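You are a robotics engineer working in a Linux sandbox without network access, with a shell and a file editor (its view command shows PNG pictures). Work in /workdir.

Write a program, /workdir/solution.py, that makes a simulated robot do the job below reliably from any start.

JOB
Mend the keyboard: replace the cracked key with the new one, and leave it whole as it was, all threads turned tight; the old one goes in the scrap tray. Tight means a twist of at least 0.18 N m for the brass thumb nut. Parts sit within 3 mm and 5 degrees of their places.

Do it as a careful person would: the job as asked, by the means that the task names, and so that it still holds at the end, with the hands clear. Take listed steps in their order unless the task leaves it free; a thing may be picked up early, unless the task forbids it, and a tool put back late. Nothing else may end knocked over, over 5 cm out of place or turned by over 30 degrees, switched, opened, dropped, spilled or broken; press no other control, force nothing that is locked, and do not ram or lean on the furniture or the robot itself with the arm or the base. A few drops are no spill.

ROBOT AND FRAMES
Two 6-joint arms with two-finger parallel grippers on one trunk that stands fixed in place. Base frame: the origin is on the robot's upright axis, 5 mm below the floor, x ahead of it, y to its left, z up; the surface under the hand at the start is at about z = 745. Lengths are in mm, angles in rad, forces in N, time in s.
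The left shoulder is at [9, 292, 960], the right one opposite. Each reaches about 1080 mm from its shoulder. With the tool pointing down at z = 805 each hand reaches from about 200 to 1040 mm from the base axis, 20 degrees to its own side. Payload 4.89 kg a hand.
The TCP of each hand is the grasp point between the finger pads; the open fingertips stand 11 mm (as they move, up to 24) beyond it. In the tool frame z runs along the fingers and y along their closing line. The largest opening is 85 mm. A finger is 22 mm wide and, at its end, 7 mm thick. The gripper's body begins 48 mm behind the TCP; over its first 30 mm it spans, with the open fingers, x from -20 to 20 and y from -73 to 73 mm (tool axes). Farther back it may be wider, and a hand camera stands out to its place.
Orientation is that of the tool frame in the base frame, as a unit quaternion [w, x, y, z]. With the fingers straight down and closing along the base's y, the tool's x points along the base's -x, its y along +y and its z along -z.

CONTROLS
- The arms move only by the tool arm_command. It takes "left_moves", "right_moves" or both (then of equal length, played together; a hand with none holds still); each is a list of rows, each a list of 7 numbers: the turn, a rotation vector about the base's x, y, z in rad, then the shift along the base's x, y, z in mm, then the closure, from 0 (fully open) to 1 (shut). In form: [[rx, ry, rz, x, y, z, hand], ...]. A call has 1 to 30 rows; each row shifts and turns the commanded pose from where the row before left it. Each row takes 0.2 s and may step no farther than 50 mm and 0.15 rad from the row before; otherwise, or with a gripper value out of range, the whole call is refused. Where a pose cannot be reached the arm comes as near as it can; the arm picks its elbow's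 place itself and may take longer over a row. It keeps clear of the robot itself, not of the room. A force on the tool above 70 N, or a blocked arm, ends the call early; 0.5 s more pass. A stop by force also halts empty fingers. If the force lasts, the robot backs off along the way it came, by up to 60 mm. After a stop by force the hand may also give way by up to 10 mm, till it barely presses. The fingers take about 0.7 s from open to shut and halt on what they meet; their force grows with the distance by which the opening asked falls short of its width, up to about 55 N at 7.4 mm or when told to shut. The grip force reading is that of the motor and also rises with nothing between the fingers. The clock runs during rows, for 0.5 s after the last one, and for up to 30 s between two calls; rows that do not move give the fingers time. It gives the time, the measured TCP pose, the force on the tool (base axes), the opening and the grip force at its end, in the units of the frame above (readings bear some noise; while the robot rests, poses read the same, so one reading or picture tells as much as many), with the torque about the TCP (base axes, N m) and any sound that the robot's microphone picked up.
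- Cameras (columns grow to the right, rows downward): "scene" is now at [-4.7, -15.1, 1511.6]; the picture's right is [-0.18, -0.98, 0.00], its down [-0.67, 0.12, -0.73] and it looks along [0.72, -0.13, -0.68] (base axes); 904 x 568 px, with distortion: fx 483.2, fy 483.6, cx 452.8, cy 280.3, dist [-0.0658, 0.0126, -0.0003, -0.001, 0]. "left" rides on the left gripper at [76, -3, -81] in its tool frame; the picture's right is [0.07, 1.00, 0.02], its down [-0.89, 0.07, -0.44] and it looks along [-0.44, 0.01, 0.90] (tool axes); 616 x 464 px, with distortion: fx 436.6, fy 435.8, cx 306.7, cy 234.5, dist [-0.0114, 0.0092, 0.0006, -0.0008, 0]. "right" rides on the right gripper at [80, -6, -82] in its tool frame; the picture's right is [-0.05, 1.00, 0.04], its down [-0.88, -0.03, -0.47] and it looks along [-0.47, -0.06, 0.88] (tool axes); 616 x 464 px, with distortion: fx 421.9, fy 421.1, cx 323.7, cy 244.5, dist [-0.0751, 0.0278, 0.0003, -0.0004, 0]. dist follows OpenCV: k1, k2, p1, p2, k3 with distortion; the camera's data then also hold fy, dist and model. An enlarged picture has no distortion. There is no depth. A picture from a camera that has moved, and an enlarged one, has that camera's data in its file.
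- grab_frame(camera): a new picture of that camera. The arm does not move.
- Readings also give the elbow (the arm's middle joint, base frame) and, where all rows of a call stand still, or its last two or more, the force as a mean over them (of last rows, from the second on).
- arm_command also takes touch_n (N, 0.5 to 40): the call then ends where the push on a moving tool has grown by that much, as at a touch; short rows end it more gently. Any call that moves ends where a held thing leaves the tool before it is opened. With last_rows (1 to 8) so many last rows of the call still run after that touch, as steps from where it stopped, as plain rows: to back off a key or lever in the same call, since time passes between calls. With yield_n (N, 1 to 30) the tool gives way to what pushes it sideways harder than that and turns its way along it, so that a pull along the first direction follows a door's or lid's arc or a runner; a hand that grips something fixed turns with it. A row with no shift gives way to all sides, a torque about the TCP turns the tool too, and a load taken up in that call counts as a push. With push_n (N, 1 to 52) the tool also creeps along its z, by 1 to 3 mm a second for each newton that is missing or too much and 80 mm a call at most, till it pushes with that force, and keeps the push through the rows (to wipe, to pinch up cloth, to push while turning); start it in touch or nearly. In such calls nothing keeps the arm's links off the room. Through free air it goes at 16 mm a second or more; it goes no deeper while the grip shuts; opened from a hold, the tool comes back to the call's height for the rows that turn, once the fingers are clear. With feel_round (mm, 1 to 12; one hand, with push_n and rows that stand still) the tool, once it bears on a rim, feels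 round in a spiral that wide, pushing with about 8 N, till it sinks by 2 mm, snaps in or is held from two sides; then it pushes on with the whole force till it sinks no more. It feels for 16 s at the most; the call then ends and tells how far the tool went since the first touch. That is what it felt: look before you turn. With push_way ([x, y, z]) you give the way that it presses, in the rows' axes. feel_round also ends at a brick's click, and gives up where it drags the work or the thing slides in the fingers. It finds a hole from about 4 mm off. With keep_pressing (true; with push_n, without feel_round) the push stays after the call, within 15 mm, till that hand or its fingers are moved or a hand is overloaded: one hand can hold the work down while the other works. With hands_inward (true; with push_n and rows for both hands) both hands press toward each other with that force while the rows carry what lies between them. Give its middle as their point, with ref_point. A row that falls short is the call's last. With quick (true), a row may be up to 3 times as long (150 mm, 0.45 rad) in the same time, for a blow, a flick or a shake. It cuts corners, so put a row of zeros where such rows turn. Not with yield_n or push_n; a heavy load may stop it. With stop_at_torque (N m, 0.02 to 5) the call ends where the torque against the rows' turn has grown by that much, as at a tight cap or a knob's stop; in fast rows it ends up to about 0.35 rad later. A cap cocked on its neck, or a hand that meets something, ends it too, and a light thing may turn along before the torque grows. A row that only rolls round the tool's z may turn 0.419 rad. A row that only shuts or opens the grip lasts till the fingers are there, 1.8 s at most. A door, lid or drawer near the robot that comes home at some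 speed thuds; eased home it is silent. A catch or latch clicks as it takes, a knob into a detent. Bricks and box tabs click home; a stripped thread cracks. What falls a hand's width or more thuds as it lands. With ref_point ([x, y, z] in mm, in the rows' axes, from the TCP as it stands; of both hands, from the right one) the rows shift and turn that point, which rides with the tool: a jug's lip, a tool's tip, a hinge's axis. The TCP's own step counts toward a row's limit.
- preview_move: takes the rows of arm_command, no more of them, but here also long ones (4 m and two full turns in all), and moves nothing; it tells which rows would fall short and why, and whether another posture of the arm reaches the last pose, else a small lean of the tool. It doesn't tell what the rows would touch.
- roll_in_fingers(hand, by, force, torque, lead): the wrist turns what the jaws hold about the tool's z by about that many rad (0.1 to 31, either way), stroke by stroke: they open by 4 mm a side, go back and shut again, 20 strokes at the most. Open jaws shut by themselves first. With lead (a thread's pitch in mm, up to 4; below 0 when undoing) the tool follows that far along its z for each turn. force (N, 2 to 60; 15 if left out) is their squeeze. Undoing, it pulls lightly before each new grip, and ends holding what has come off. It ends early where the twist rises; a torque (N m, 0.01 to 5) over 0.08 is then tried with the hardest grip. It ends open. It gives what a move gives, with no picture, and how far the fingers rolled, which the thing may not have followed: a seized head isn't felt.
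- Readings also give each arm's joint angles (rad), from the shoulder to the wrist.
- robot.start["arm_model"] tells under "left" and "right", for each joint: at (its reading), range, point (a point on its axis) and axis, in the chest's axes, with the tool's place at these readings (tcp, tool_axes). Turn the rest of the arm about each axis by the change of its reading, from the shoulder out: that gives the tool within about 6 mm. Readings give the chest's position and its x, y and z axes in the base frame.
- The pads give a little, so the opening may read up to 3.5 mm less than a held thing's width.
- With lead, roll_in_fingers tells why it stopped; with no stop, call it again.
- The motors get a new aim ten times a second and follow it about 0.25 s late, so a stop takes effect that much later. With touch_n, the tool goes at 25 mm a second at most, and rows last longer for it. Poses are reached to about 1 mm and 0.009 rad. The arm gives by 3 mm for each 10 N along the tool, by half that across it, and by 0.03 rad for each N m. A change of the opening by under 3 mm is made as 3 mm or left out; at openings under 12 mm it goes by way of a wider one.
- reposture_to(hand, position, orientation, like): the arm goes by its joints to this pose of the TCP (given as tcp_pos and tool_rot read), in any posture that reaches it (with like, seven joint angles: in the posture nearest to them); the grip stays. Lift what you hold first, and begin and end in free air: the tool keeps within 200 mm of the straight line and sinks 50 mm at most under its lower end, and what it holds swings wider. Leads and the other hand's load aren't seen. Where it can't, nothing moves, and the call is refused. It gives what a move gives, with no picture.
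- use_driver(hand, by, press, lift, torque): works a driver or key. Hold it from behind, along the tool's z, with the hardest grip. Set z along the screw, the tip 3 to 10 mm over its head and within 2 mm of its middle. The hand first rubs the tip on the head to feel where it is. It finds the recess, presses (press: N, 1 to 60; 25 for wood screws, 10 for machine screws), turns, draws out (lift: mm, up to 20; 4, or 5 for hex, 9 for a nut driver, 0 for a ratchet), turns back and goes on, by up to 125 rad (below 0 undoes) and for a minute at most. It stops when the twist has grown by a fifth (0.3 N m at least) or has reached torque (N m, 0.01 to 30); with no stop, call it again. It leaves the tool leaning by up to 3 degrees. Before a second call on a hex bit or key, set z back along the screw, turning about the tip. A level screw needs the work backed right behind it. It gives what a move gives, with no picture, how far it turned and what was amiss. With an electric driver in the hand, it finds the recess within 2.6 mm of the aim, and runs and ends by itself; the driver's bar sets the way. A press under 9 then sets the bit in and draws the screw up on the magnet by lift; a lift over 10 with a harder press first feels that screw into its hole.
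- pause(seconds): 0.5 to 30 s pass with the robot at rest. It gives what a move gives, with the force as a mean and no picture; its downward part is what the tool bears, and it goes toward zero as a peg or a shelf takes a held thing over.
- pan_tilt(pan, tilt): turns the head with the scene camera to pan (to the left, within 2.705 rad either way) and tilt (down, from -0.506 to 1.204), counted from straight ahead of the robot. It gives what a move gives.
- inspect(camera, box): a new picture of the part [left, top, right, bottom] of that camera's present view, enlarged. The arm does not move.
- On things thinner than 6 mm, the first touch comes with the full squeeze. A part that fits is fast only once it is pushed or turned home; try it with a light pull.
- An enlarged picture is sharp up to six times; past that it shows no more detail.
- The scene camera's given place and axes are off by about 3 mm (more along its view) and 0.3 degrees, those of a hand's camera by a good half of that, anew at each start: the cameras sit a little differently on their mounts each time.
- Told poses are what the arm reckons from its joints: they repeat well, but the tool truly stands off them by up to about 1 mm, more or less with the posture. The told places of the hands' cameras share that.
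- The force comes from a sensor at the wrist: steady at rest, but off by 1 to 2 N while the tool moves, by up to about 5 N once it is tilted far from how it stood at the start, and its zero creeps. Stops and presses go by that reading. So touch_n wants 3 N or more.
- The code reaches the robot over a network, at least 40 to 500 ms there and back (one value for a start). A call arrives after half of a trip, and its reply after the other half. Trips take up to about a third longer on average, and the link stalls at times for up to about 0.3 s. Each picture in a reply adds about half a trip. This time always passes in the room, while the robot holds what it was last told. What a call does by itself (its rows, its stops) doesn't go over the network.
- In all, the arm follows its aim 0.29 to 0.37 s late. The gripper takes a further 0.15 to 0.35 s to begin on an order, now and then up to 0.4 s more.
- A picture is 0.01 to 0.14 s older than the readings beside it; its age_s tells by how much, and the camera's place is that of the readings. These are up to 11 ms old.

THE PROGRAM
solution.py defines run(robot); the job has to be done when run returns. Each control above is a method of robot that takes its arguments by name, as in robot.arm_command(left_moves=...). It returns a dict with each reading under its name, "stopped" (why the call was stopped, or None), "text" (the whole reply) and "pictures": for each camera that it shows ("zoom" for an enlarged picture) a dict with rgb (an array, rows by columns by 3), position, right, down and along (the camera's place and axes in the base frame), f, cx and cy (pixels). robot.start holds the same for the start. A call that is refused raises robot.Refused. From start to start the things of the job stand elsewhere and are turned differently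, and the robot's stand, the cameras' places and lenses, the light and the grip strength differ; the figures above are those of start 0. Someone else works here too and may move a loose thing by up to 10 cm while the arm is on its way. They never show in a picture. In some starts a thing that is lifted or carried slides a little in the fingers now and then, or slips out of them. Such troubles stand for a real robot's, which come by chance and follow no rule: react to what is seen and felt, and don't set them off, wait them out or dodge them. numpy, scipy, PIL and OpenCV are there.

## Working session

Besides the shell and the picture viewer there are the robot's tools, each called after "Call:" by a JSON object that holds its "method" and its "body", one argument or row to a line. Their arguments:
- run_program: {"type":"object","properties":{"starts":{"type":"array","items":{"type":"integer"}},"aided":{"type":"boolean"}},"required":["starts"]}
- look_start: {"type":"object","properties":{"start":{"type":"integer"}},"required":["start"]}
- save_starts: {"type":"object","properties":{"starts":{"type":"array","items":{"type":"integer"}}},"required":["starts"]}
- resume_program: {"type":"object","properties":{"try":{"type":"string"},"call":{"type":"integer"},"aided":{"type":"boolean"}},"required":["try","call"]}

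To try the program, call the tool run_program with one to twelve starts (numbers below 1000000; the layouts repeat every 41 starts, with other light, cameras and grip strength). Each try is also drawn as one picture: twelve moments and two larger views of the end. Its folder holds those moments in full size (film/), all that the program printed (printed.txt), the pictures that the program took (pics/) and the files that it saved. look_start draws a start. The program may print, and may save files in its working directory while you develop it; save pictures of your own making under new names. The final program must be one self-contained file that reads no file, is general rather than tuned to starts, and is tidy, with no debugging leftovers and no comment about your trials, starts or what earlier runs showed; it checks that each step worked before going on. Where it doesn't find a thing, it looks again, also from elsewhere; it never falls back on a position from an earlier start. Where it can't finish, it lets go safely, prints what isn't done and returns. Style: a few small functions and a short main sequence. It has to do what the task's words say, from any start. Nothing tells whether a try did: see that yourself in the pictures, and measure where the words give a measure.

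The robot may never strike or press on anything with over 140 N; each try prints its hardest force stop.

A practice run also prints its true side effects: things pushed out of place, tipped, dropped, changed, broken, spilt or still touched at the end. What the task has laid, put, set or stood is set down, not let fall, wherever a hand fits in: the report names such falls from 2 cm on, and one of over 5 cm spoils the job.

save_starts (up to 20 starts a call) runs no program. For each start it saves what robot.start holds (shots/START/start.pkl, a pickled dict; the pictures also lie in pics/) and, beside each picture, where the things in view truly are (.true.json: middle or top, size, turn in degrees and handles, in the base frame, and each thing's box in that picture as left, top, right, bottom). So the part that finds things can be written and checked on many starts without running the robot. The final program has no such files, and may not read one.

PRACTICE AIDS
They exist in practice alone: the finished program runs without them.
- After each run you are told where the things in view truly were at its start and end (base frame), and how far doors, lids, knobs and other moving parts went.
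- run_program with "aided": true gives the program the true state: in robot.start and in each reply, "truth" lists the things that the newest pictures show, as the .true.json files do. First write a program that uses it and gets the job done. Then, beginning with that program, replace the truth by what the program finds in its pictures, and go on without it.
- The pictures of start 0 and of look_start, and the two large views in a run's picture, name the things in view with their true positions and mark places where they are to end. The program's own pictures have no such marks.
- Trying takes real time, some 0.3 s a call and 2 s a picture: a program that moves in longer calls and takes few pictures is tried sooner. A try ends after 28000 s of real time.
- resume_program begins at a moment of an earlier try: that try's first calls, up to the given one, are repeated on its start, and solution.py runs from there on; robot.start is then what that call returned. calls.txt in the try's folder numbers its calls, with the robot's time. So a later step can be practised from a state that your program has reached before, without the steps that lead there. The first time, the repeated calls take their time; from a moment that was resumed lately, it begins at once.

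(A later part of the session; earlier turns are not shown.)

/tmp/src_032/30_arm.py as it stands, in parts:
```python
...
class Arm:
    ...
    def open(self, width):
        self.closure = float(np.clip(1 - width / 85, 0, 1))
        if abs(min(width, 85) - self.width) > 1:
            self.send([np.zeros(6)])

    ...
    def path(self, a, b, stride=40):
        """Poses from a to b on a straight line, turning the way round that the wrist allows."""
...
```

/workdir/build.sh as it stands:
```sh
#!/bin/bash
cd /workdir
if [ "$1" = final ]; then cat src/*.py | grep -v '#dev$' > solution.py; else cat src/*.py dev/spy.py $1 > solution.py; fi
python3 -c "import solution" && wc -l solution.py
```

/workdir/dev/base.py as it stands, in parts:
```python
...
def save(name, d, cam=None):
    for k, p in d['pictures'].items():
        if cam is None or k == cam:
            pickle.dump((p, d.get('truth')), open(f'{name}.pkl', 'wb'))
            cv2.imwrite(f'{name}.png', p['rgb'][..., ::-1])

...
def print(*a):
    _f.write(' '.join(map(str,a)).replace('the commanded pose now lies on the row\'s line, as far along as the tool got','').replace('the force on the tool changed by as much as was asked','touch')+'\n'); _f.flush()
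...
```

Call:
{"method": "run_program", "body": {
  "starts": [165,168,181]
}}

```text
start 165: the program ran to its end; ended at 1282 s after 279 calls; force stops 0; side effects: none; picture: runs/032_start165/film.png
truly, at the start (base frame, mm): c piano key middle [857.0, -274.0, 790.0], turned 102.0 degrees; c sharp piano key middle [831.0, -270.0, 790.0], turned 102.0 degrees; new key middle [891.0, -24.0, 771.0], turned -89.0 degrees; d sharp piano key middle [825.0, -243.0, 790.0], turned 102.0 degrees; e piano key middle [848.0, -229.0, 790.0], turned 102.0 degrees; f piano key middle [843.0, -207.0, 790.0], turned 102.0 degrees; f sharp piano key middle [817.0, -204.0, 790.0], turned 102.0 degrees; g piano key middle [838.0, -185.0, 790.0], turned 102.0 degrees; g sharp piano key middle [811.0, -179.0, 790.0], turned 102.0 degrees; a piano key middle [834.0, -162.0, 790.0], turned 102.0 degrees; a sharp piano key middle [806.0, -153.0, 790.0], turned 102.0 degrees; b piano key middle [829.0, -140.0, 790.0], turned 102.0 degrees; key stop rail middle [771.0, -222.0, 804.0], turned 102.0 degrees; name board middle [860.0, -203.0, 820.0], turned 102.0 degrees; brass thumb nut middle [791.0, -317.0, 817.0], turned 102.0 degrees; brass thumb nut middle [751.0, -127.0, 817.0], turned 102.0 degrees
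truly, at the end (base frame, mm): c piano key middle [857.0, -274.0, 790.0], turned 102.0 degrees; c sharp piano key middle [831.0, -270.0, 790.0], turned 102.0 degrees; new key middle [852.0, -252.0, 790.0], turned 102.0 degrees; d sharp piano key middle [825.0, -243.0, 790.0], turned 102.0 degrees; e piano key middle [848.0, -229.0, 790.0], turned 102.0 degrees; f piano key middle [843.0, -207.0, 790.0], turned 102.0 degrees; f sharp piano key middle [817.0, -204.0, 790.0], turned 102.0 degrees; g piano key middle [838.0, -185.0, 790.0], turned 102.0 degrees; g sharp piano key middle [811.0, -179.0, 790.0], turned 102.0 degrees; a piano key middle [834.0, -162.0, 790.0], turned 102.0 degrees; a sharp piano key middle [806.0, -153.0, 790.0], turned 102.0 degrees; b piano key middle [829.0, -140.0, 790.0], turned 102.0 degrees; key stop rail middle [772.0, -221.0, 804.0], turned 102.0 degrees; name board middle [861.0, -204.0, 820.0], turned 102.0 degrees; brass thumb nut middle [791.0, -317.0, 817.0], turned 23.0 degrees; brass thumb nut middle [751.0, -127.0, 817.0], turned 9.0 degrees
The keyboard is mended.

start 168: the program ran to its end; ended at 1226 s after 262 calls; force stops 0; side effects: none; picture: runs/032_start168/film.png
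truly, at the start (base frame, mm): c piano key middle [860.0, -209.0, 783.0], turned 102.0 degrees; c sharp piano key middle [833.0, -205.0, 784.0], turned 102.0 degrees; new key middle [850.0, 81.0, 765.0], turned 90.0 degrees; d sharp piano key middle [827.0, -177.0, 784.0], turned 102.0 degrees; e piano key middle [851.0, -163.0, 783.0], turned 102.0 degrees; f piano key middle [846.0, -140.0, 783.0], turned 102.0 degrees; f sharp piano key middle [819.0, -137.0, 784.0], turned 102.0 degrees; g piano key middle [841.0, -116.0, 783.0], turned 102.0 degrees; g sharp piano key middle [813.0, -110.0, 784.0], turned 102.0 degrees; a piano key middle [836.0, -93.0, 783.0], turned 102.0 degrees; a sharp piano key middle [808.0, -84.0, 784.0], turned 102.0 degrees; b piano key middle [832.0, -70.0, 783.0], turned 102.0 degrees; key stop rail middle [771.0, -155.0, 799.0], turned 102.0 degrees; name board middle [864.0, -136.0, 815.0], turned 102.0 degrees; brass thumb nut middle [792.0, -254.0, 812.0], turned 102.0 degrees; brass thumb nut middle [751.0, -56.0, 812.0], turned 102.0 degrees
truly, at the end (base frame, mm): c piano key middle [860.0, -209.0, 783.0], turned 102.0 degrees; c sharp piano key middle [833.0, -205.0, 784.0], turned 102.0 degrees; new key middle [856.0, -186.0, 783.0], turned 101.0 degrees; d sharp piano key middle [827.0, -177.0, 784.0], turned 102.0 degrees; e piano key middle [851.0, -163.0, 783.0], turned 102.0 degrees; f piano key middle [846.0, -140.0, 783.0], turned 102.0 degrees; f sharp piano key middle [819.0, -137.0, 784.0], turned 102.0 degrees; g piano key middle [841.0, -116.0, 783.0], turned 102.0 degrees; g sharp piano key middle [813.0, -110.0, 784.0], turned 102.0 degrees; a piano key middle [836.0, -93.0, 783.0], turned 102.0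 degrees; a sharp piano key middle [808.0, -84.0, 784.0], turned 102.0 degrees; b piano key middle [832.0, -70.0, 783.0], turned 102.0 degrees; key stop rail middle [772.0, -155.0, 799.0], turned 102.0 degrees; name board middle [864.0, -135.0, 815.0], turned 102.0 degrees; brass thumb nut middle [792.0, -254.0, 812.0], turned 44.0 degrees; brass thumb nut middle [751.0, -56.0, 812.0], turned 34.0 degrees
The keyboard is mended.

start 181: the program ran to its end; ended at 1350 s after 264 calls; force stops 0; side effects: none; picture: runs/032_start181/film.png
truly, at the start (base frame, mm): c piano key middle [852.0, -351.0, 781.0], turned 98.0 degrees; c sharp piano key middle [826.0, -345.0, 782.0], turned 98.0 degrees; new key middle [828.0, -94.0, 765.0], turned -106.0 degrees; d sharp piano key middle [823.0, -319.0, 782.0], turned 98.0 degrees; e piano key middle [846.0, -307.0, 781.0], turned 98.0 degrees; f piano key middle [843.0, -285.0, 781.0], turned 98.0 degrees; f sharp piano key middle [818.0, -280.0, 782.0], turned 98.0 degrees; g piano key middle [840.0, -263.0, 781.0], turned 98.0 degrees; g sharp piano key middle [814.0, -255.0, 782.0], turned 98.0 degrees; a piano key middle [837.0, -241.0, 781.0], turned 98.0 degrees; a sharp piano key middle [811.0, -230.0, 782.0], turned 98.0 degrees; b piano key middle [834.0, -219.0, 781.0], turned 98.0 degrees; key stop rail middle [772.0, -294.0, 796.0], turned 98.0 degrees; name board middle [860.0, -282.0, 811.0], turned 98.0 degrees; brass thumb nut middle [785.0, -387.0, 808.0], turned 98.0 degrees; brass thumb nut middle [760.0, -201.0, 808.0], turned 98.0 degrees
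truly, at the end (base frame, mm): c piano key middle [852.0, -350.0, 781.0], turned 98.0 degrees; c sharp piano key middle [826.0, -345.0, 782.0], turned 98.0 degrees; new key middle [849.0, -329.0, 781.0], turned 98.0 degrees; d sharp piano key middle [823.0, -319.0, 782.0], turned 98.0 degrees; e piano key middle [846.0, -307.0, 781.0], turned 98.0 degrees; f piano key middle [843.0, -285.0, 781.0], turned 98.0 degrees; f sharp piano key middle [818.0, -280.0, 782.0], turned 98.0 degrees; g piano key middle [840.0, -263.0, 781.0], turned 98.0 degrees; g sharp piano key middle [814.0, -255.0, 782.0], turned 98.0 degrees; a piano key middle [837.0, -241.0, 781.0], turned 98.0 degrees; a sharp piano key middle [811.0, -230.0, 782.0], turned 98.0 degrees; b piano key middle [834.0, -219.0, 781.0], turned 98.0 degrees; key stop rail middle [773.0, -293.0, 796.0], turned 98.0 degrees; name board middle [860.0, -281.0, 811.0], turned 98.0 degrees; brass thumb nut middle [785.0, -387.0, 808.0], turned 52.0 degrees; brass thumb nut middle [760.0, -201.0, 808.0], turned 39.0 degrees
The keyboard is mended.
```

View /workdir/runs/032_start165/film.png

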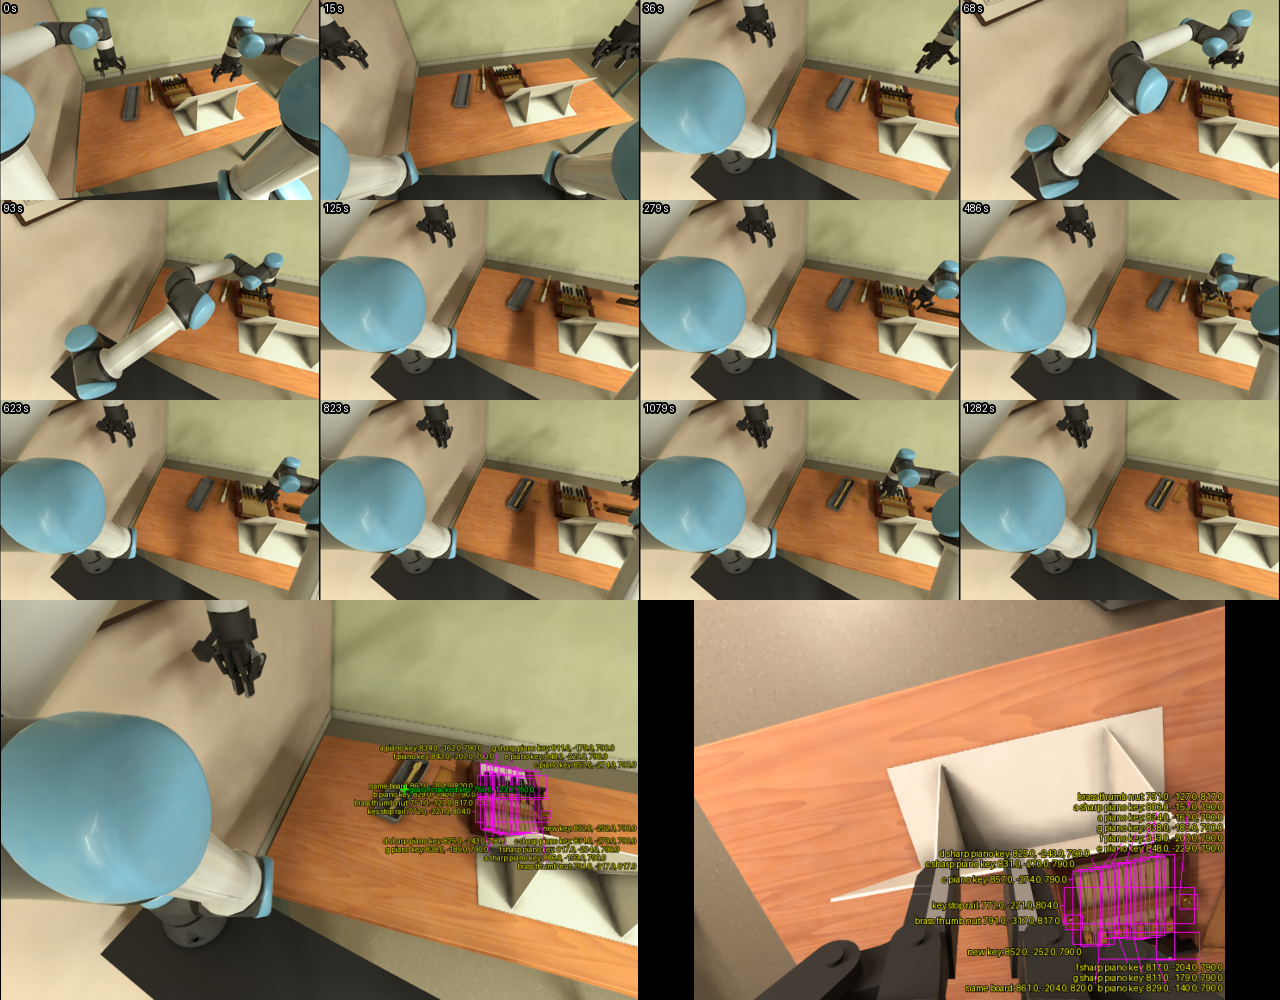

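```bash
cd /workdir && ls runs/032_start165 runs/032_start165/film && grep -n -i 'roll' runs/032_start165/calls.txt | cut -c1-300 && python3 -c "
from PIL import Image
print(Image.open('runs/032_start165/film.png').size)"
```

```text
runs/032_start165:
calls.txt
film
film.png
pics
printed.txt
solution.py

runs/032_start165/film:
00_0s.png
01_15s.png
02_36s.png
03_68s.png
04_93s.png
05_125s.png
06_279s.png
07_486s.png
08_623s.png
09_823s.png
10_1079s.png
11_1282s.png
63:63 215.5 s roll_in_fingers
64:64 278.8 s roll_in_fingers
65:65 324.9 s roll_in_fingers
80:80 422.8 s roll_in_fingers
81:81 486.1 s roll_in_fingers
82:82 532.1 s roll_in_fingers
233:233 960.9 s roll_in_fingers
234:234 1024.4 s roll_in_fingers
235:235 1047.5 s roll_in_fingers
256:256 1151.8 s roll_in_fingers
257:257 1214.7 s roll_in_fingers
258:258 1239.4 s roll_in_fingers
(1280, 1000)
```

Call:
{"method": "run_program", "body": {
  "starts": [20,21,22,23,24]
}}

```text
start 20: the program ran to its end; ended at 1525 s after 252 calls; force stops 0; side effects: none; picture: runs/033_start20/film.png
truly, at the start (base frame, mm): c piano key middle [461.0, 264.0, 789.0], turned -78.0 degrees; c sharp piano key middle [490.0, 260.0, 789.0], turned -78.0 degrees; new key middle [504.0, 23.0, 766.0], turned 95.0 degrees; d sharp piano key middle [496.0, 231.0, 789.0], turned -78.0 degrees; e piano key middle [471.0, 216.0, 789.0], turned -78.0 degrees; f piano key middle [477.0, 192.0, 789.0], turned -78.0 degrees; f sharp piano key middle [505.0, 189.0, 789.0], turned -78.0 degrees; g piano key middle [482.0, 167.0, 789.0], turned -78.0 degrees; g sharp piano key middle [511.0, 161.0, 789.0], turned -78.0 degrees; a piano key middle [487.0, 143.0, 789.0], turned -78.0 degrees; a sharp piano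 key middle [517.0, 133.0, 789.0], turned -78.0 degrees; b piano key middle [492.0, 119.0, 789.0], turned -78.0 degrees; key stop rail middle [554.0, 208.0, 804.0], turned -78.0 degrees; name board middle [458.0, 188.0, 822.0], turned -78.0 degrees; brass thumb nut middle [532.0, 311.0, 818.0], turned -78.0 degrees; brass thumb nut middle [576.0, 106.0, 818.0], turned -78.0 degrees
truly, at the end (base frame, mm): c piano key middle [461.0, 264.0, 789.0], turned -78.0 degrees; c sharp piano key middle [490.0, 260.0, 789.0], turned -78.0 degrees; new key middle [467.0, 239.0, 789.0], turned -78.0 degrees; d sharp piano key middle [496.0, 231.0, 789.0], turned -79.0 degrees; e piano key middle [471.0, 216.0, 789.0], turned -78.0 degrees; f piano key middle [477.0, 192.0, 789.0], turned -78.0 degrees; f sharp piano key middle [505.0, 189.0, 789.0], turned -78.0 degrees; g piano key middle [482.0, 167.0, 789.0], turned -78.0 degrees; g sharp piano key middle [511.0, 161.0, 789.0], turned -78.0 degrees; a piano key middle [487.0, 143.0, 789.0], turned -78.0 degrees; a sharp piano key middle [517.0, 133.0, 789.0], turned -78.0 degrees; b piano key middle [492.0, 119.0, 789.0], turned -78.0 degrees; key stop rail middle [554.0, 208.0, 804.0], turned -78.0 degrees; name board middle [457.0, 187.0, 822.0], turned -78.0 degrees; brass thumb nut middle [532.0, 311.0, 818.0], turned 2.0 degrees; brass thumb nut middle [576.0, 106.0, 818.0], turned 108.0 degrees
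The keyboard is mended.

start 21: the program ran to its end; ended at 1558 s after 335 calls; force stops 0; side effects: none; picture: runs/033_start21/film.png
truly, at the start (base frame, mm): c piano key middle [595.0, 252.0, 792.0], turned -96.0 degrees; c sharp piano key middle [619.0, 240.0, 793.0], turned -96.0 degrees; new key middle [552.0, 0.0, 775.0], turned 106.0 degrees; d sharp piano key middle [616.0, 213.0, 793.0], turned -96.0 degrees; e piano key middle [590.0, 207.0, 792.0], turned -96.0 degrees; f piano key middle [587.0, 184.0, 792.0], turned -96.0 degrees; f sharp piano key middle [611.0, 173.0, 793.0], turned -96.0 degrees; g piano key middle [585.0, 162.0, 792.0], turned -96.0 degrees; g sharp piano key middle [608.0, 147.0, 793.0], turned -96.0 degrees; a piano key middle [582.0, 139.0, 792.0], turned -96.0 degrees; a sharp piano key middle [605.0, 122.0, 793.0], turned -96.0 degrees; b piano key middle [580.0, 116.0, 792.0], turned -96.0 degrees; key stop rail middle [660.0, 176.0, 807.0], turned -96.0 degrees; name board middle [570.0, 186.0, 823.0], turned -96.0 degrees; brass thumb nut middle [671.0, 272.0, 819.0], turned -96.0 degrees; brass thumb nut middle [649.0, 80.0, 819.0], turned -96.0 degrees
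truly, at the end (base frame, mm): c piano key middle [595.0, 252.0, 792.0], turned -96.0 degrees; c sharp piano key middle [619.0, 240.0, 793.0], turned -96.0 degrees; new key middle [592.0, 229.0, 792.0], turned -96.0 degrees; d sharp piano key middle [616.0, 213.0, 793.0], turned -97.0 degrees; e piano key middle [590.0, 207.0, 792.0], turned -96.0 degrees; f piano key middle [587.0, 184.0, 792.0], turned -96.0 degrees; f sharp piano key middle [611.0, 173.0, 793.0], turned -96.0 degrees; g piano key middle [585.0, 162.0, 792.0], turned -96.0 degrees; g sharp piano key middle [608.0, 147.0, 793.0], turned -96.0 degrees; a piano key middle [582.0, 139.0, 792.0], turned -96.0 degrees; a sharp piano key middle [605.0, 122.0, 793.0], turned -96.0 degrees; b piano key middle [580.0, 116.0, 792.0], turned -96.0 degrees; key stop rail middle [659.0, 176.0, 807.0], turned -96.0 degrees; name board middle [570.0, 186.0, 823.0], turned -97.0 degrees; brass thumb nut middle [671.0, 272.0, 819.0], turned -160.0 degrees; brass thumb nut middle [649.0, 80.0, 819.0], turned -172.0 degrees
The keyboard is mended.

start 22: the program ran to its end; ended at 1286 s after 247 calls; force stops 0; side effects: none; picture: runs/033_start22/film.png
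truly, at the start (base frame, mm): c piano key middle [744.0, -227.0, 797.0], turned 84.0 degrees; c sharp piano key middle [717.0, -214.0, 797.0], turned 84.0 degrees; new key middle [681.0, 38.0, 777.0], turned 91.0 degrees; d sharp piano key middle [721.0, -184.0, 797.0], turned 84.0 degrees; e piano key middle [749.0, -177.0, 797.0], turned 84.0 degrees; f piano key middle [752.0, -152.0, 797.0], turned 84.0 degrees; f sharp piano key middle [726.0, -140.0, 797.0], turned 84.0 degrees; g piano key middle [755.0, -127.0, 797.0], turned 84.0 degrees; g sharp piano key middle [729.0, -112.0, 797.0], turned 84.0 degrees; a piano key middle [757.0, -102.0, 797.0], turned 84.0 degrees; a sharp piano key middle [732.0, -83.0, 797.0], turned 84.0 degrees; b piano key middle [760.0, -77.0, 797.0], turned 84.0 degrees; key stop rail middle [672.0, -143.0, 813.0], turned 84.0 degrees; name board middle [771.0, -154.0, 830.0], turned 84.0 degrees; brass thumb nut middle [660.0, -249.0, 826.0], turned 84.0 degrees; brass thumb nut middle [683.0, -37.0, 826.0], turned 84.0 degrees
truly, at the end (base frame, mm): c piano key middle [744.0, -227.0, 797.0], turned 84.0 degrees; c sharp piano key middle [718.0, -214.0, 797.0], turned 84.0 degrees; new key middle [746.0, -202.0, 797.0], turned 84.0 degrees; d sharp piano key middle [721.0, -184.0, 797.0], turned 84.0 degrees; e piano key middle [749.0, -177.0, 797.0], turned 84.0 degrees; f piano key middle [752.0, -152.0, 797.0], turned 84.0 degrees; f sharp piano key middle [726.0, -140.0, 797.0], turned 84.0 degrees; g piano key middle [755.0, -127.0, 797.0], turned 84.0 degrees; g sharp piano key middle [729.0, -112.0, 797.0], turned 84.0 degrees; a piano key middle [757.0, -102.0, 797.0], turned 84.0 degrees; a sharp piano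 key middle [732.0, -83.0, 797.0], turned 84.0 degrees; b piano key middle [760.0, -77.0, 797.0], turned 84.0 degrees; key stop rail middle [672.0, -144.0, 813.0], turned 84.0 degrees; name board middle [772.0, -154.0, 830.0], turned 84.0 degrees; brass thumb nut middle [660.0, -249.0, 826.0], turned 111.0 degrees; brass thumb nut middle [683.0, -37.0, 826.0], turned 79.0 degrees
The keyboard is mended.

start 23: the program ran to its end; ended at 1101 s after 248 calls; force stops 0; side effects: none; picture: runs/033_start23/film.png
truly, at the start (base frame, mm): c piano key middle [723.0, 111.0, 775.0], turned -80.0 degrees; c sharp piano key middle [749.0, 107.0, 776.0], turned -80.0 degrees; new key middle [738.0, -128.0, 758.0], turned 94.0 degrees; d sharp piano key middle [754.0, 80.0, 776.0], turned -80.0 degrees; e piano key middle [731.0, 67.0, 775.0], turned -80.0 degrees; f piano key middle [735.0, 45.0, 775.0], turned -80.0 degrees; f sharp piano key middle [761.0, 42.0, 776.0], turned -80.0 degrees; g piano key middle [739.0, 23.0, 775.0], turned -80.0 degrees; g sharp piano key middle [765.0, 17.0, 776.0], turned -80.0 degrees; a piano key middle [743.0, 1.0, 775.0], turned -80.0 degrees; a sharp piano key middle [770.0, -8.0, 776.0], turned -80.0 degrees; b piano key middle [747.0, -20.0, 775.0], turned -80.0 degrees; key stop rail middle [806.0, 58.0, 789.0], turned -80.0 degrees; name board middle [718.0, 42.0, 805.0], turned -80.0 degrees; brass thumb nut middle [789.0, 151.0, 802.0], turned -80.0 degrees; brass thumb nut middle [823.0, -35.0, 802.0], turned -80.0 degrees
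truly, at the end (base frame, mm): c piano key middle [723.0, 111.0, 775.0], turned -80.0 degrees; c sharp piano key middle [749.0, 107.0, 776.0], turned -80.0 degrees; new key middle [728.0, 89.0, 775.0], turned -79.0 degrees; d sharp piano key middle [754.0, 80.0, 776.0], turned -80.0 degrees; e piano key middle [731.0, 67.0, 775.0], turned -80.0 degrees; f piano key middle [735.0, 45.0, 775.0], turned -80.0 degrees; f sharp piano key middle [761.0, 42.0, 776.0], turned -80.0 degrees; g piano key middle [739.0, 23.0, 775.0], turned -80.0 degrees; g sharp piano key middle [765.0, 17.0, 776.0], turned -80.0 degrees; a piano key middle [743.0, 1.0, 775.0], turned -80.0 degrees; a sharp piano key middle [770.0, -8.0, 776.0], turned -80.0 degrees; b piano key middle [747.0, -20.0, 775.0], turned -80.0 degrees; key stop rail middle [805.0, 58.0, 789.0], turned -80.0 degrees; name board middle [718.0, 42.0, 805.0], turned -80.0 degrees; brass thumb nut middle [789.0, 151.0, 802.0], turned -57.0 degrees; brass thumb nut middle [823.0, -35.0, 802.0], turned 110.0 degrees
The keyboard is mended.

start 24: the program ran to its end; ended at 1218 s after 239 calls; force stops 0; side effects: none; picture: runs/033_start24/film.png
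truly, at the start (base frame, mm): c piano key middle [591.0, 240.0, 781.0], turned -100.0 degrees; c sharp piano key middle [616.0, 226.0, 782.0], turned -100.0 degrees; new key middle [567.0, 14.0, 752.0], turned 76.0 degrees; d sharp piano key middle [611.0, 197.0, 782.0], turned -100.0 degrees; e piano key middle [583.0, 192.0, 781.0], turned -100.0 degrees; f piano key middle [579.0, 168.0, 781.0], turned -100.0 degrees; f sharp piano key middle [604.0, 155.0, 782.0], turned -100.0 degrees; g piano key middle [575.0, 144.0, 781.0], turned -100.0 degrees; g sharp piano key middle [600.0, 128.0, 782.0], turned -100.0 degrees; a piano key middle [571.0, 121.0, 781.0], turned -100.0 degrees; a sharp piano key middle [595.0, 101.0, 782.0], turned -100.0 degrees; b piano key middle [567.0, 97.0, 781.0], turned -100.0 degrees; key stop rail middle [656.0, 155.0, 796.0], turned -100.0 degrees; name board middle [561.0, 171.0, 813.0], turned -100.0 degrees; brass thumb nut middle [673.0, 257.0, 810.0], turned -100.0 degrees; brass thumb nut middle [639.0, 54.0, 810.0], turned -100.0 degrees
truly, at the end (base frame, mm): c piano key middle [591.0, 240.0, 781.0], turned -100.0 degrees; c sharp piano key middle [616.0, 226.0, 782.0], turned -100.0 degrees; new key middle [587.0, 216.0, 781.0], turned -100.0 degrees; d sharp piano key middle [611.0, 197.0, 782.0], turned -100.0 degrees; e piano key middle [583.0, 192.0, 781.0], turned -100.0 degrees; f piano key middle [579.0, 168.0, 781.0], turned -100.0 degrees; f sharp piano key middle [604.0, 155.0, 782.0], turned -100.0 degrees; g piano key middle [575.0, 144.0, 781.0], turned -100.0 degrees; g sharp piano key middle [600.0, 128.0, 782.0], turned -100.0 degrees; a piano key middle [571.0, 121.0, 781.0], turned -100.0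 degrees; a sharp piano key middle [595.0, 101.0, 782.0], turned -100.0 degrees; b piano key middle [567.0, 97.0, 781.0], turned -100.0 degrees; key stop rail middle [656.0, 156.0, 796.0], turned -100.0 degrees; name board middle [561.0, 172.0, 813.0], turned -100.0 degrees; brass thumb nut middle [673.0, 257.0, 810.0], turned -173.0 degrees; brass thumb nut middle [639.0, 54.0, 810.0], turned 176.0 degrees
The keyboard is mended.
```

```bash
cd /workdir && cmp solution.py runs/033_start20/solution.py && cat > dev/ends.py <<'E'
import sys,glob
from PIL import Image,ImageDraw
ims=[]
for r in sys.argv[1:]:
    im=Image.open(sorted(glob.glob(r+'/film/*.png'))[-1]).convert('RGB')
    ImageDraw.Draw(im).text((5,5),r,fill=(255,255,0)); ims.append(im)
w,h=ims[0].size
out=Image.new('RGB',(2*w,h*((len(ims)+1)//2)))
for i,im in enumerate(ims): out.paste(im,(i%2*w,i//2*h))
out.save('/tmp/a.png'); print(out.size)
E
python3 dev/ends.py runs/033_start2?; for r in runs/033_start2?; do echo $r $(grep -c roll_in $r/calls.txt); done; ls runs/033_start21/pics | wc -l
```

```text
(1280, 1200)
runs/033_start20 14
runs/033_start21 13
runs/033_start22 12
runs/033_start23 10
runs/033_start24 12
234
```

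View /tmp/a.png

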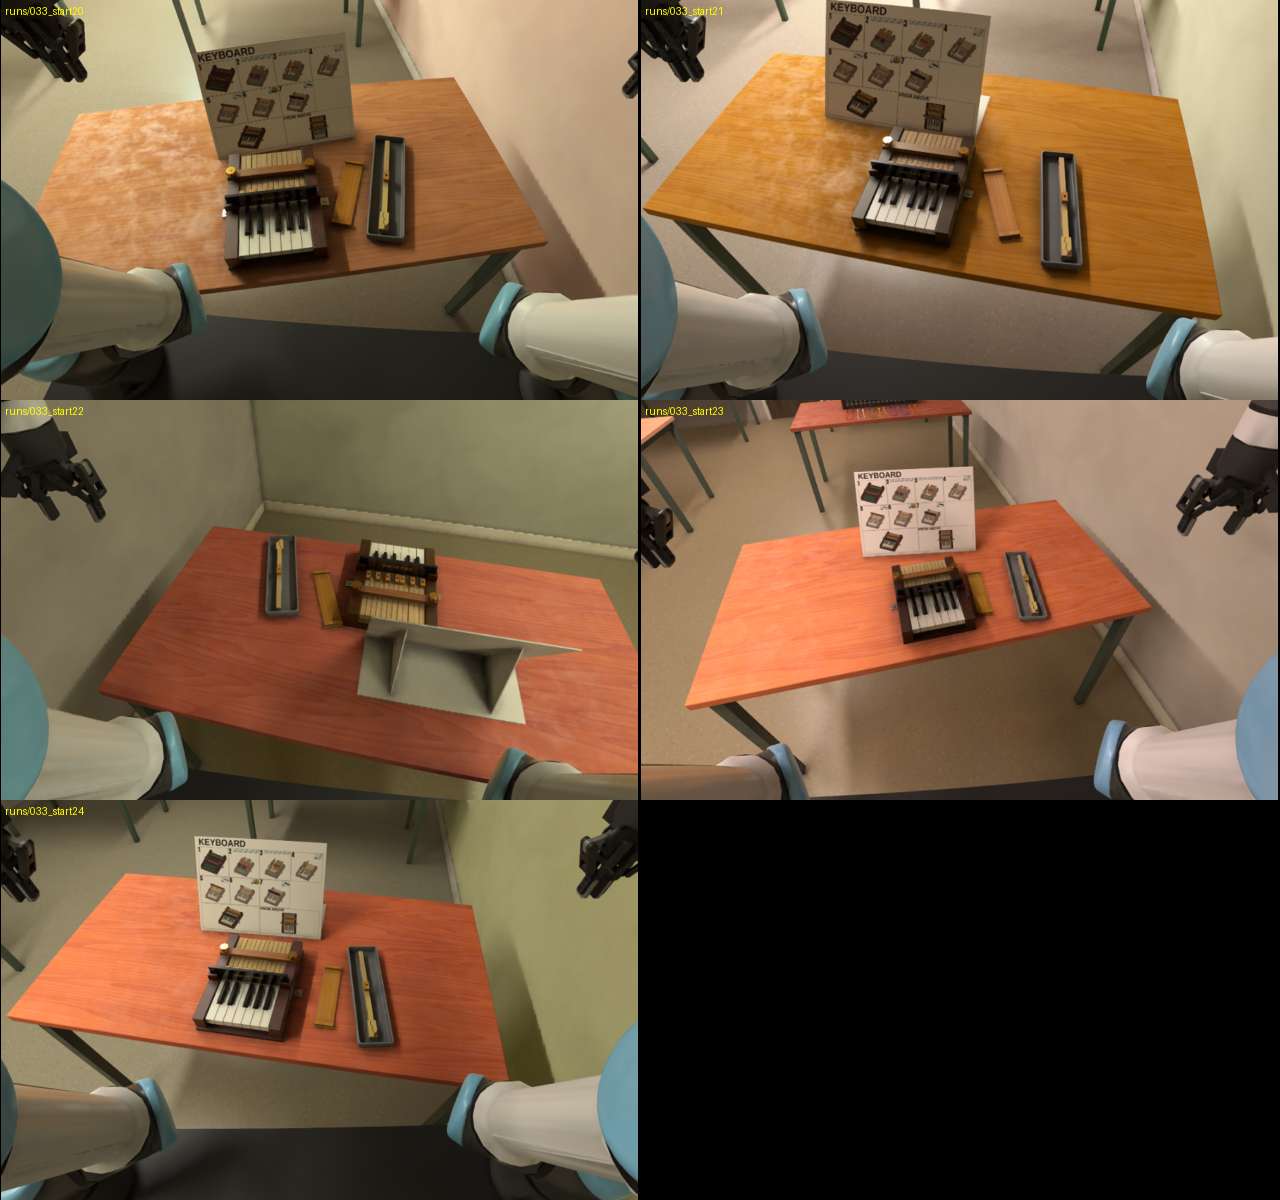

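```bash
cd /workdir && cat runs/0{19,22,28,29,30,31}_*/log.txt | grep ' roll ' | sed -E 's/^ *[0-9]+ +[0-9]+ roll //; s/\[.*//' | sort | uniq -c | sort -rn | head -20; cat runs/031_*/log.txt | grep 'rose' | head -3; awk '{printf "%s:%s%s ", $1, substr($4,1,1), (NF>4? "(" substr($0, index($0,$5)) ")":"")}' runs/033_start21/calls.txt | cut -c1-5000; echo; ls runs/033_start21/pics | grep png | tr '\n' ' '
```

```text
    291 None 
     78 it has come off its thread and is still held 
     73 the twist at the wrist rose to the torque asked for 
 227   955 roll the twist at the wrist rose to the torque asked for [596.3, 271.2, 837.0] 35.200 {'fingers rolled': -0.017}
 241  1138 roll the twist at the wrist rose to the torque asked for [595.4, 271.4, 833.5] 35.200 {'fingers rolled': 3.176}
 282  1390 roll the twist at the wrist rose to the torque asked for [588.7, 77.6, 834.0] 35.200 {'fingers rolled': 3.176}
1:g 2:g 3:a 4:a 5:a 6:a 7:g 8:i 9:a 10:i 11:a 12:i 13:a 14:i 15:a 16:i 17:a 18:i 19:a 20:i 21:a 22:a 23:i 24:a 25:i 26:a 27:i 28:a 29:i 30:a 31:i 32:a 33:i 34:a 35:i 36:a 37:a 38:i 39:i 40:a 41:a 42:a 43:a 44:a 45:a 46:a 47:a 48:i 49:i 50:a 51:a 52:i 53:i 54:a 55:r 56:r 57:r 58:a 59:a 60:a 61:a 62:a 63:a 64:a 65:i 66:i 67:a 68:i 69:i 70:a 71:a 72:r 73:r 74:r 75:r 76:a 77:a 78:a 79:a 80:a 81:a 82:a 83:i 84:i 85:a 86:i 87:i 88:a 89:a 90:a 91:a 92:a 93:a 94:a 95:a 96:a 97:i 98:i 99:a 100:i 101:i 102:a 103:i 104:a 105:i 106:a 107:i 108:a 109:a 110:a 111:i 112:i 113:a 114:a 115:a 116:a 117:a 118:i 119:i 120:a 121:a 122:a 123:a 124:i 125:i 126:i 127:i 128:a 129:a 130:a 131:i 132:i 133:a 134:a 135:a 136:a 137:a 138:a 139:a 140:i 141:a 142:i 143:a 144:i 145:a 146:a 147:i 148:i 149:a 150:a 151:a 152:a 153:a 154:a 155:a 156:i 157:i 158:a 159:a 160:a 161:a 162:i 163:i 164:a 165:a 166:i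 167:a 168:i 169:a 170:i 171:a 172:a 173:i 174:i 175:a 176:a 177:a 178:a 179:a 180:a 181:a 182:a 183:a 184:a 185:i 186:a 187:i 188:a 189:i 190:a 191:a 192:i 193:i 194:a 195:a 196:a 197:a 198:a 199:i 200:i 201:a 202:a 203:a 204:a 205:i 206:i 207:i 208:i 209:a 210:i 211:i 212:a 213:a 214:i 215:a 216:i 217:a 218:i 219:a 220:a 221:a 222:i 223:a 224:i 225:a 226:i 227:a 228:a 229:i 230:a 231:i 232:a 233:i 234:a 235:a 236:a 237:i 238:i 239:a 240:a 241:a 242:a 243:a 244:a 245:i 246:i 247:a 248:a 249:a 250:a 251:i 252:i 253:a 254:a 255:i 256:i 257:a 258:a 259:a 260:a 261:a 262:a 263:a 264:i 265:i 266:a 267:a 268:a 269:a 270:a 271:a 272:a 273:a 274:i 275:i 276:a 277:i 278:i 279:a 280:a 281:a 282:a 283:a 284:i 285:i 286:a 287:a 288:a 289:a 290:a 291:r 292:r 293:r 294:a 295:a 296:i 297:i 298:a 299:i 300:i 301:a 302:a 303:a 304:a 305:i 306:i 307:a 308:a 309:a 310:a 311:a 312:r 313:r 314:r 315:a 316:a 317:i 318:i 319:a 320:a 321:i 322:i 323:a 324:a 325:a 326:a 327:i 328:i 329:a 330:a 331:a 332:a 333:i 334:i 335:a 

000_left.png 000_right.png 000_scene.png 001_left.png 002_right.png 008_scene.png 009_zoom.png 012_zoom.png 015_zoom.png 018_zoom.png 021_zoom.png 023_zoom.png 026_zoom.png 030_zoom.png 034_zoom.png 037_zoom.png 040_zoom.png 042_zoom.png 045_zoom.png 048_zoom.png 052_zoom.png 053_zoom.png 065_zoom.png 066_zoom.png 070_zoom.png 071_zoom.png 087_zoom.png 088_zoom.png 090_zoom.png 091_zoom.png 109_zoom.png 110_zoom.png 112_zoom.png 113_zoom.png 124_zoom.png 125_zoom.png 127_zoom.png 128_zoom.png 130_zoom.png 132_zoom.png 134_zoom.png 139_zoom.png 140_zoom.png 146_zoom.png 147_zoom.png 152_zoom.png 153_zoom.png 154_zoom.png 155_zoom.png 160_zoom.png 161_zoom.png 169_zoom.png 171_zoom.png 173_zoom.png 177_zoom.png 178_zoom.png 186_zoom.png 187_zoom.png 192_zoom.png 193_zoom.png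 197_zoom.png 199_zoom.png 201_zoom.png 204_zoom.png 205_zoom.png 217_zoom.png 219_zoom.png 221_zoom.png 224_zoom.png 225_zoom.png 231_zoom.png 232_zoom.png 238_zoom.png 239_zoom.png 240_zoom.png 241_zoom.png 243_zoom.png 244_zoom.png 247_zoom.png 249_zoom.png 251_zoom.png 255_zoom.png 258_zoom.png 260_zoom.png 263_zoom.png 265_zoom.png 267_zoom.png 271_zoom.png 272_zoom.png 280_zoom.png 281_zoom.png 286_zoom.png 287_zoom.png 290_zoom.png 291_zoom.png 300_zoom.png 301_zoom.png 310_zoom.png 311_zoom.png 313_zoom.png 314_zoom.png 320_zoom.png 321_zoom.png 335_zoom.png 336_zoom.png 338_zoom.png 339_zoom.png 345_zoom.png 346_zoom.png 359_zoom.png 360_zoom.png 363_zoom.png 364_zoom.png 369_zoom.png 370_zoom.png 375_zoom.png 376_zoom.png 
```

View /workdir/runs/033_start21/film.png

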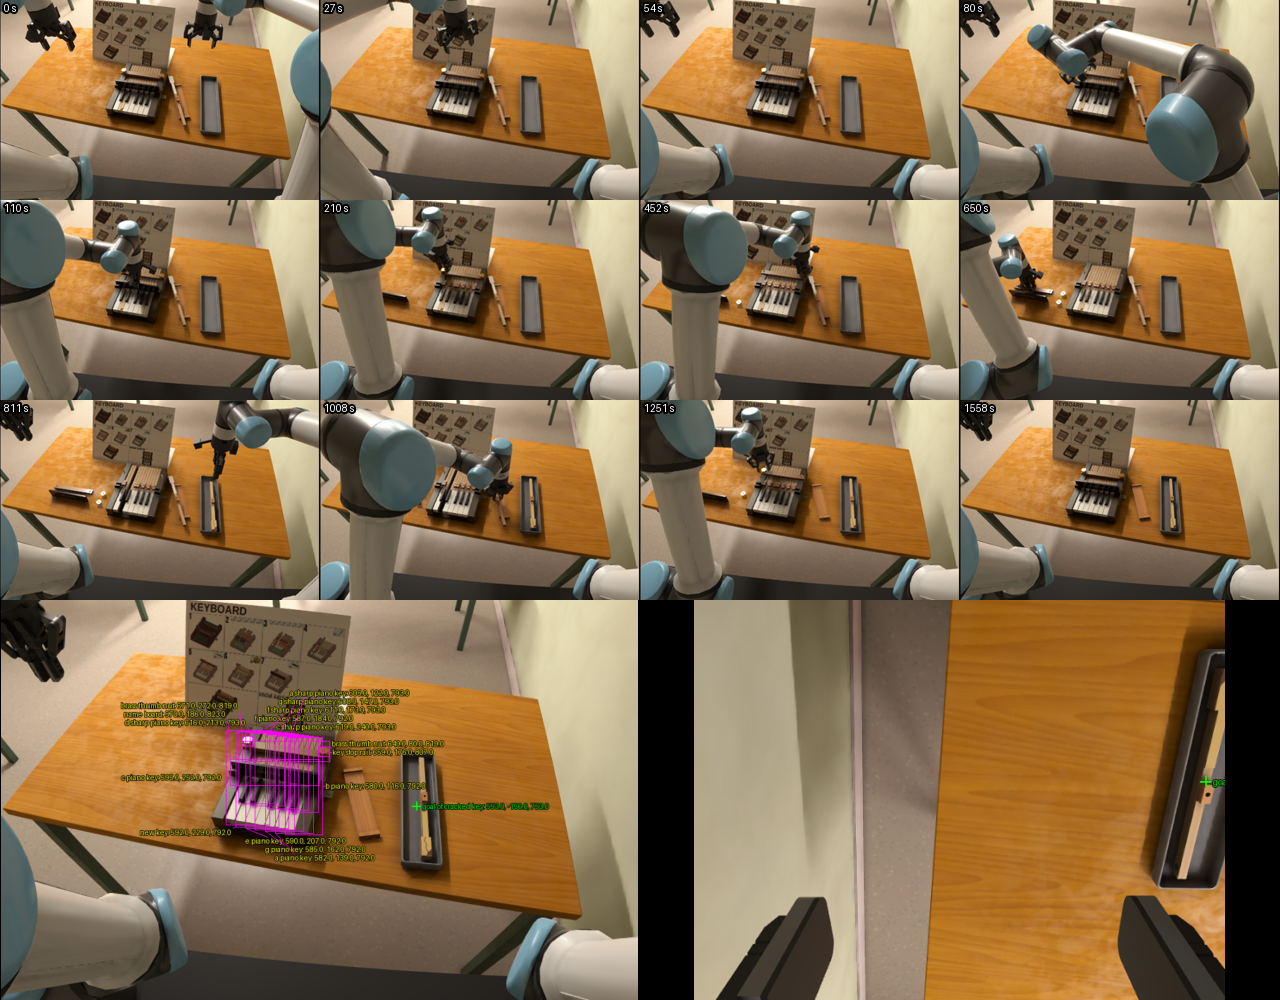

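```bash
cd /workdir && cat > dev/sheet.py <<'E'
import sys,glob,os
from PIL import Image,ImageDraw
r,a,b=sys.argv[1],int(sys.argv[2]),int(sys.argv[3])
cols=int(sys.argv[4]) if len(sys.argv)>4 else 6
fs=[f for f in sorted(glob.glob(r+'/pics/*.png')) if a<=int(os.path.basename(f)[:3])<=b]
w=1680//cols;h=w*3//4
out=Image.new('RGB',(cols*w,h*((len(fs)+cols-1)//cols)))
for i,f in enumerate(fs):
    im=Image.open(f).convert('RGB'); im.thumbnail((w,h)); ImageDraw.Draw(im).text((3,3),os.path.basename(f)[:3],fill=(0,255,255)); out.paste(im,(i%cols*w,i//cols*h))
out.save('/tmp/a.png'); print(len(fs))
E
python3 dev/sheet.py runs/033_start21 160 291; awk '$1>=140 && $1<=252{printf "%s:%s%s ", $1,$2,substr($4,1,1)}' runs/033_start21/calls.txt
```

```text
46
140:751.5i 141:755.8a 142:756.0i 143:760.3a 144:760.5i 145:770.2a 146:772.7a 147:772.9i 148:773.3i 149:775.0a 150:776.6a 151:778.0a 152:783.8a 153:785.9a 154:790.9a 155:792.6a 156:792.8i 157:793.2i 158:795.2a 159:799.8a 160:801.8a 161:804.5a 162:804.7i 163:805.1i 164:809.1a 165:811.4a 166:811.6i 167:815.9a 168:816.1i 169:820.4a 170:820.6i 171:830.2a 172:832.5a 173:832.8i 174:833.1i 175:835.0a 176:836.5a 177:838.0a 178:843.3a 179:845.4a 180:847.6a 181:849.5a 182:851.6a 183:855.6a 184:858.1a 185:858.3i 186:862.6a 187:862.9i 188:867.1a 189:867.4i 190:876.8a 191:879.3a 192:879.5i 193:879.9i 194:881.7a 195:887.0a 196:888.9a 197:893.6a 198:895.3a 199:895.6i 200:895.9i 201:897.9a 202:903.8a 203:905.7a 204:908.4a 205:908.6i 206:909.0i 207:909.5i 208:909.9i 209:914.0a 210:914.2i 211:914.6i 212:922.8a 213:925.4a 214:925.6i 215:929.9a 216:930.1i 217:934.4a 218:934.6i 219:943.4a 220:946.9a 221:949.0a 222:949.3i 223:953.5a 224:953.8i 225:958.0a 226:958.2i 227:967.3a 228:971.4a 229:971.6i 230:975.9a 231:976.2i 232:980.5a 233:980.7i 234:990.2a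 235:995.7a 236:998.2a 237:998.6i 238:999.0i 239:1000.9a 240:1002.4a 241:1008.0a 242:1009.9a 243:1014.4a 244:1019.9a 245:1020.1i 246:1020.5i 247:1022.5a 248:1029.2a 249:1031.1a 250:1033.4a 251:1033.7i 252:1034.0i 
```

View /tmp/a.png

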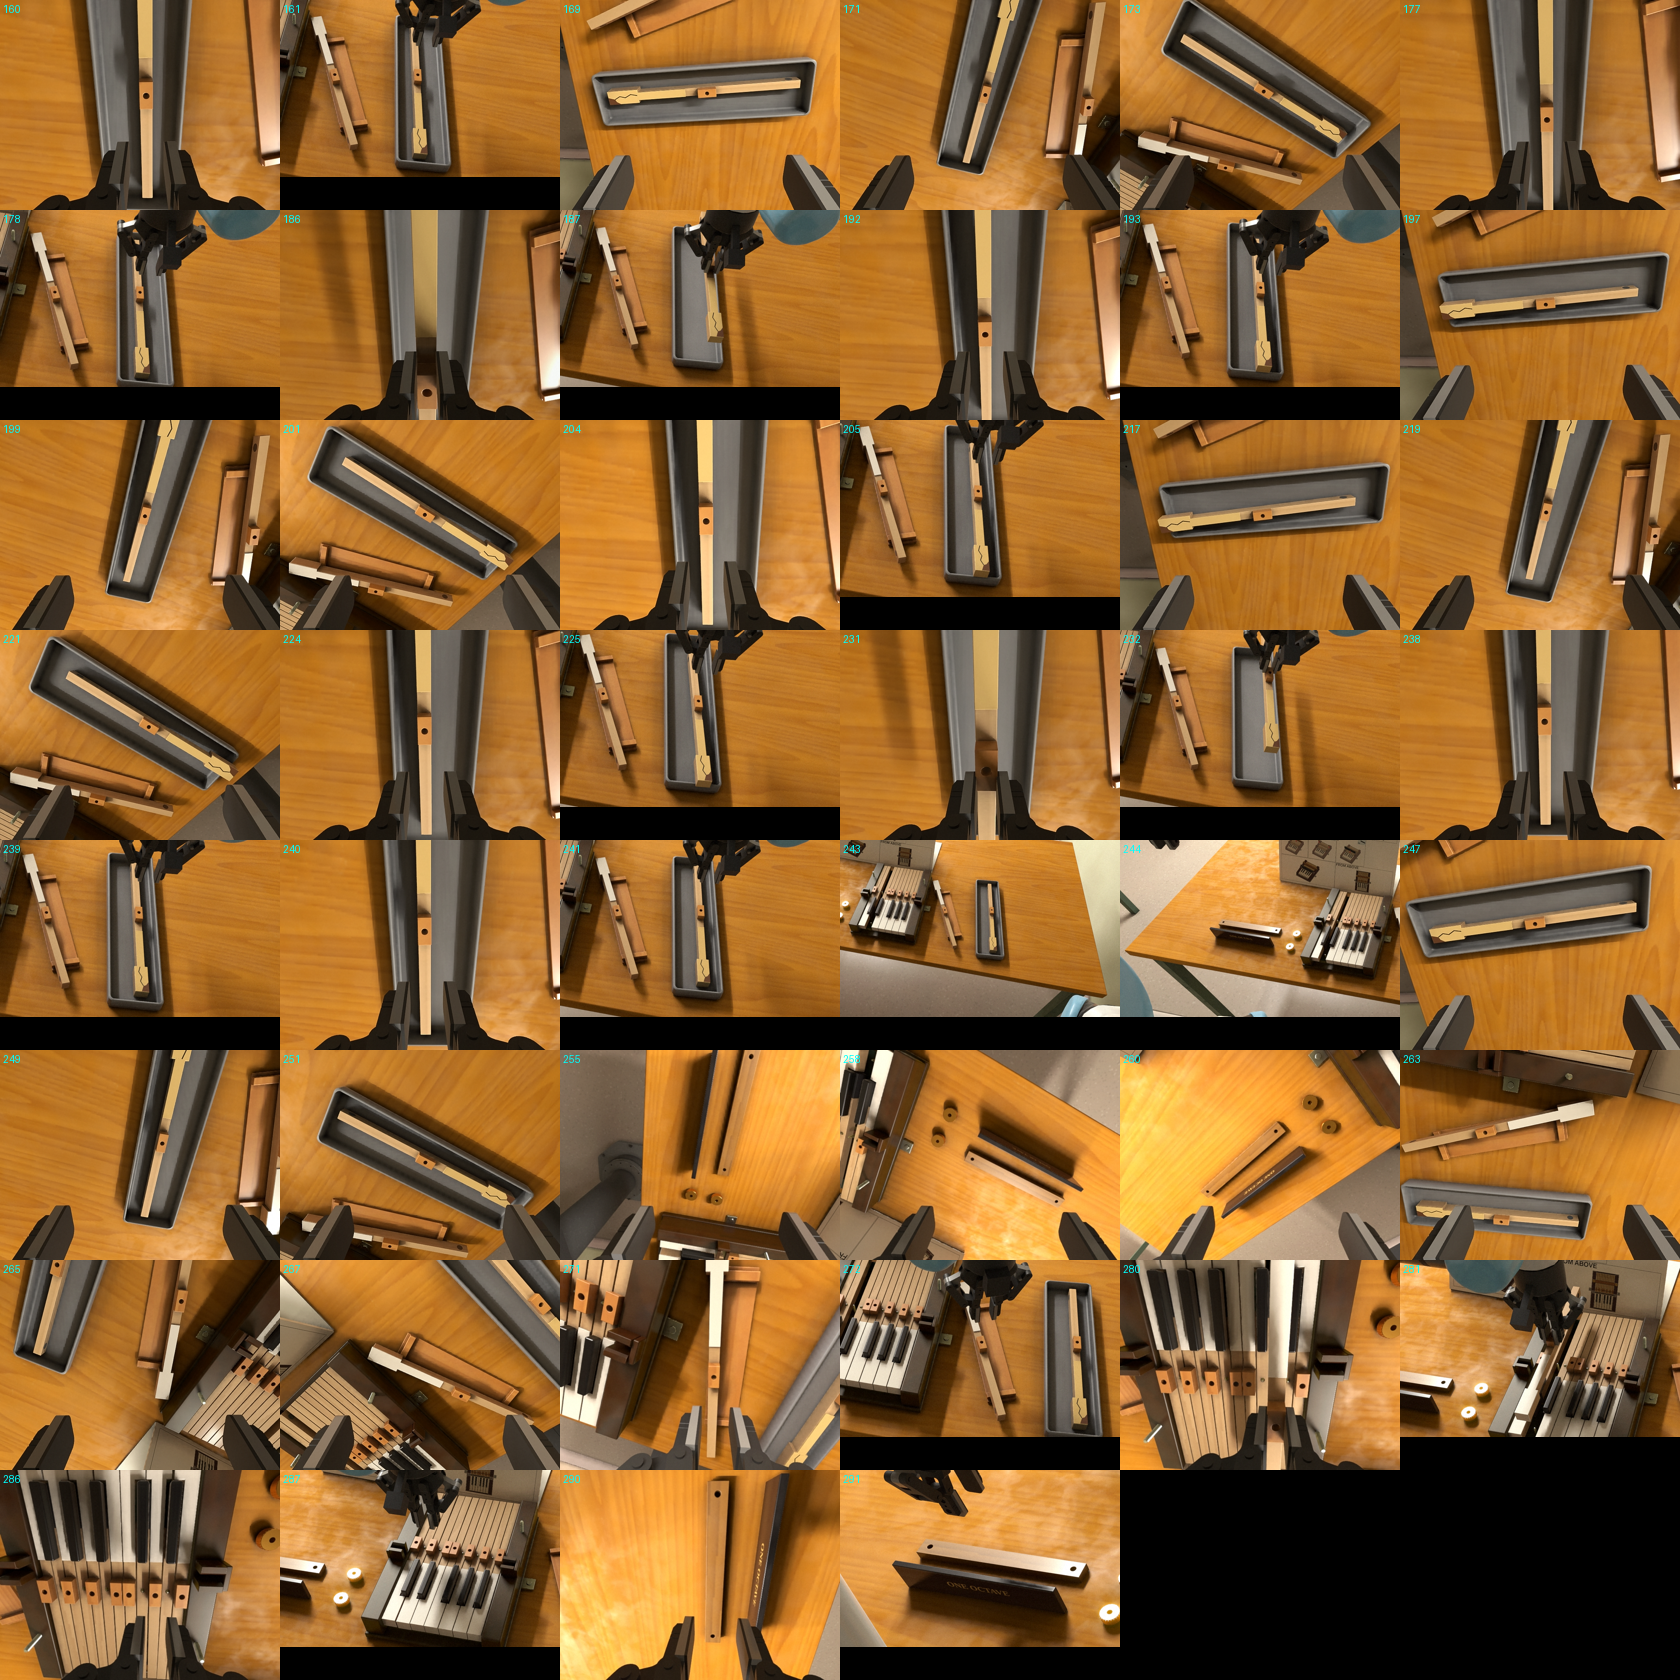

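```bash
cd /workdir && cp solution.py /tmp/solution_033.py && ./build.sh
```

```text
1150 solution.py
```

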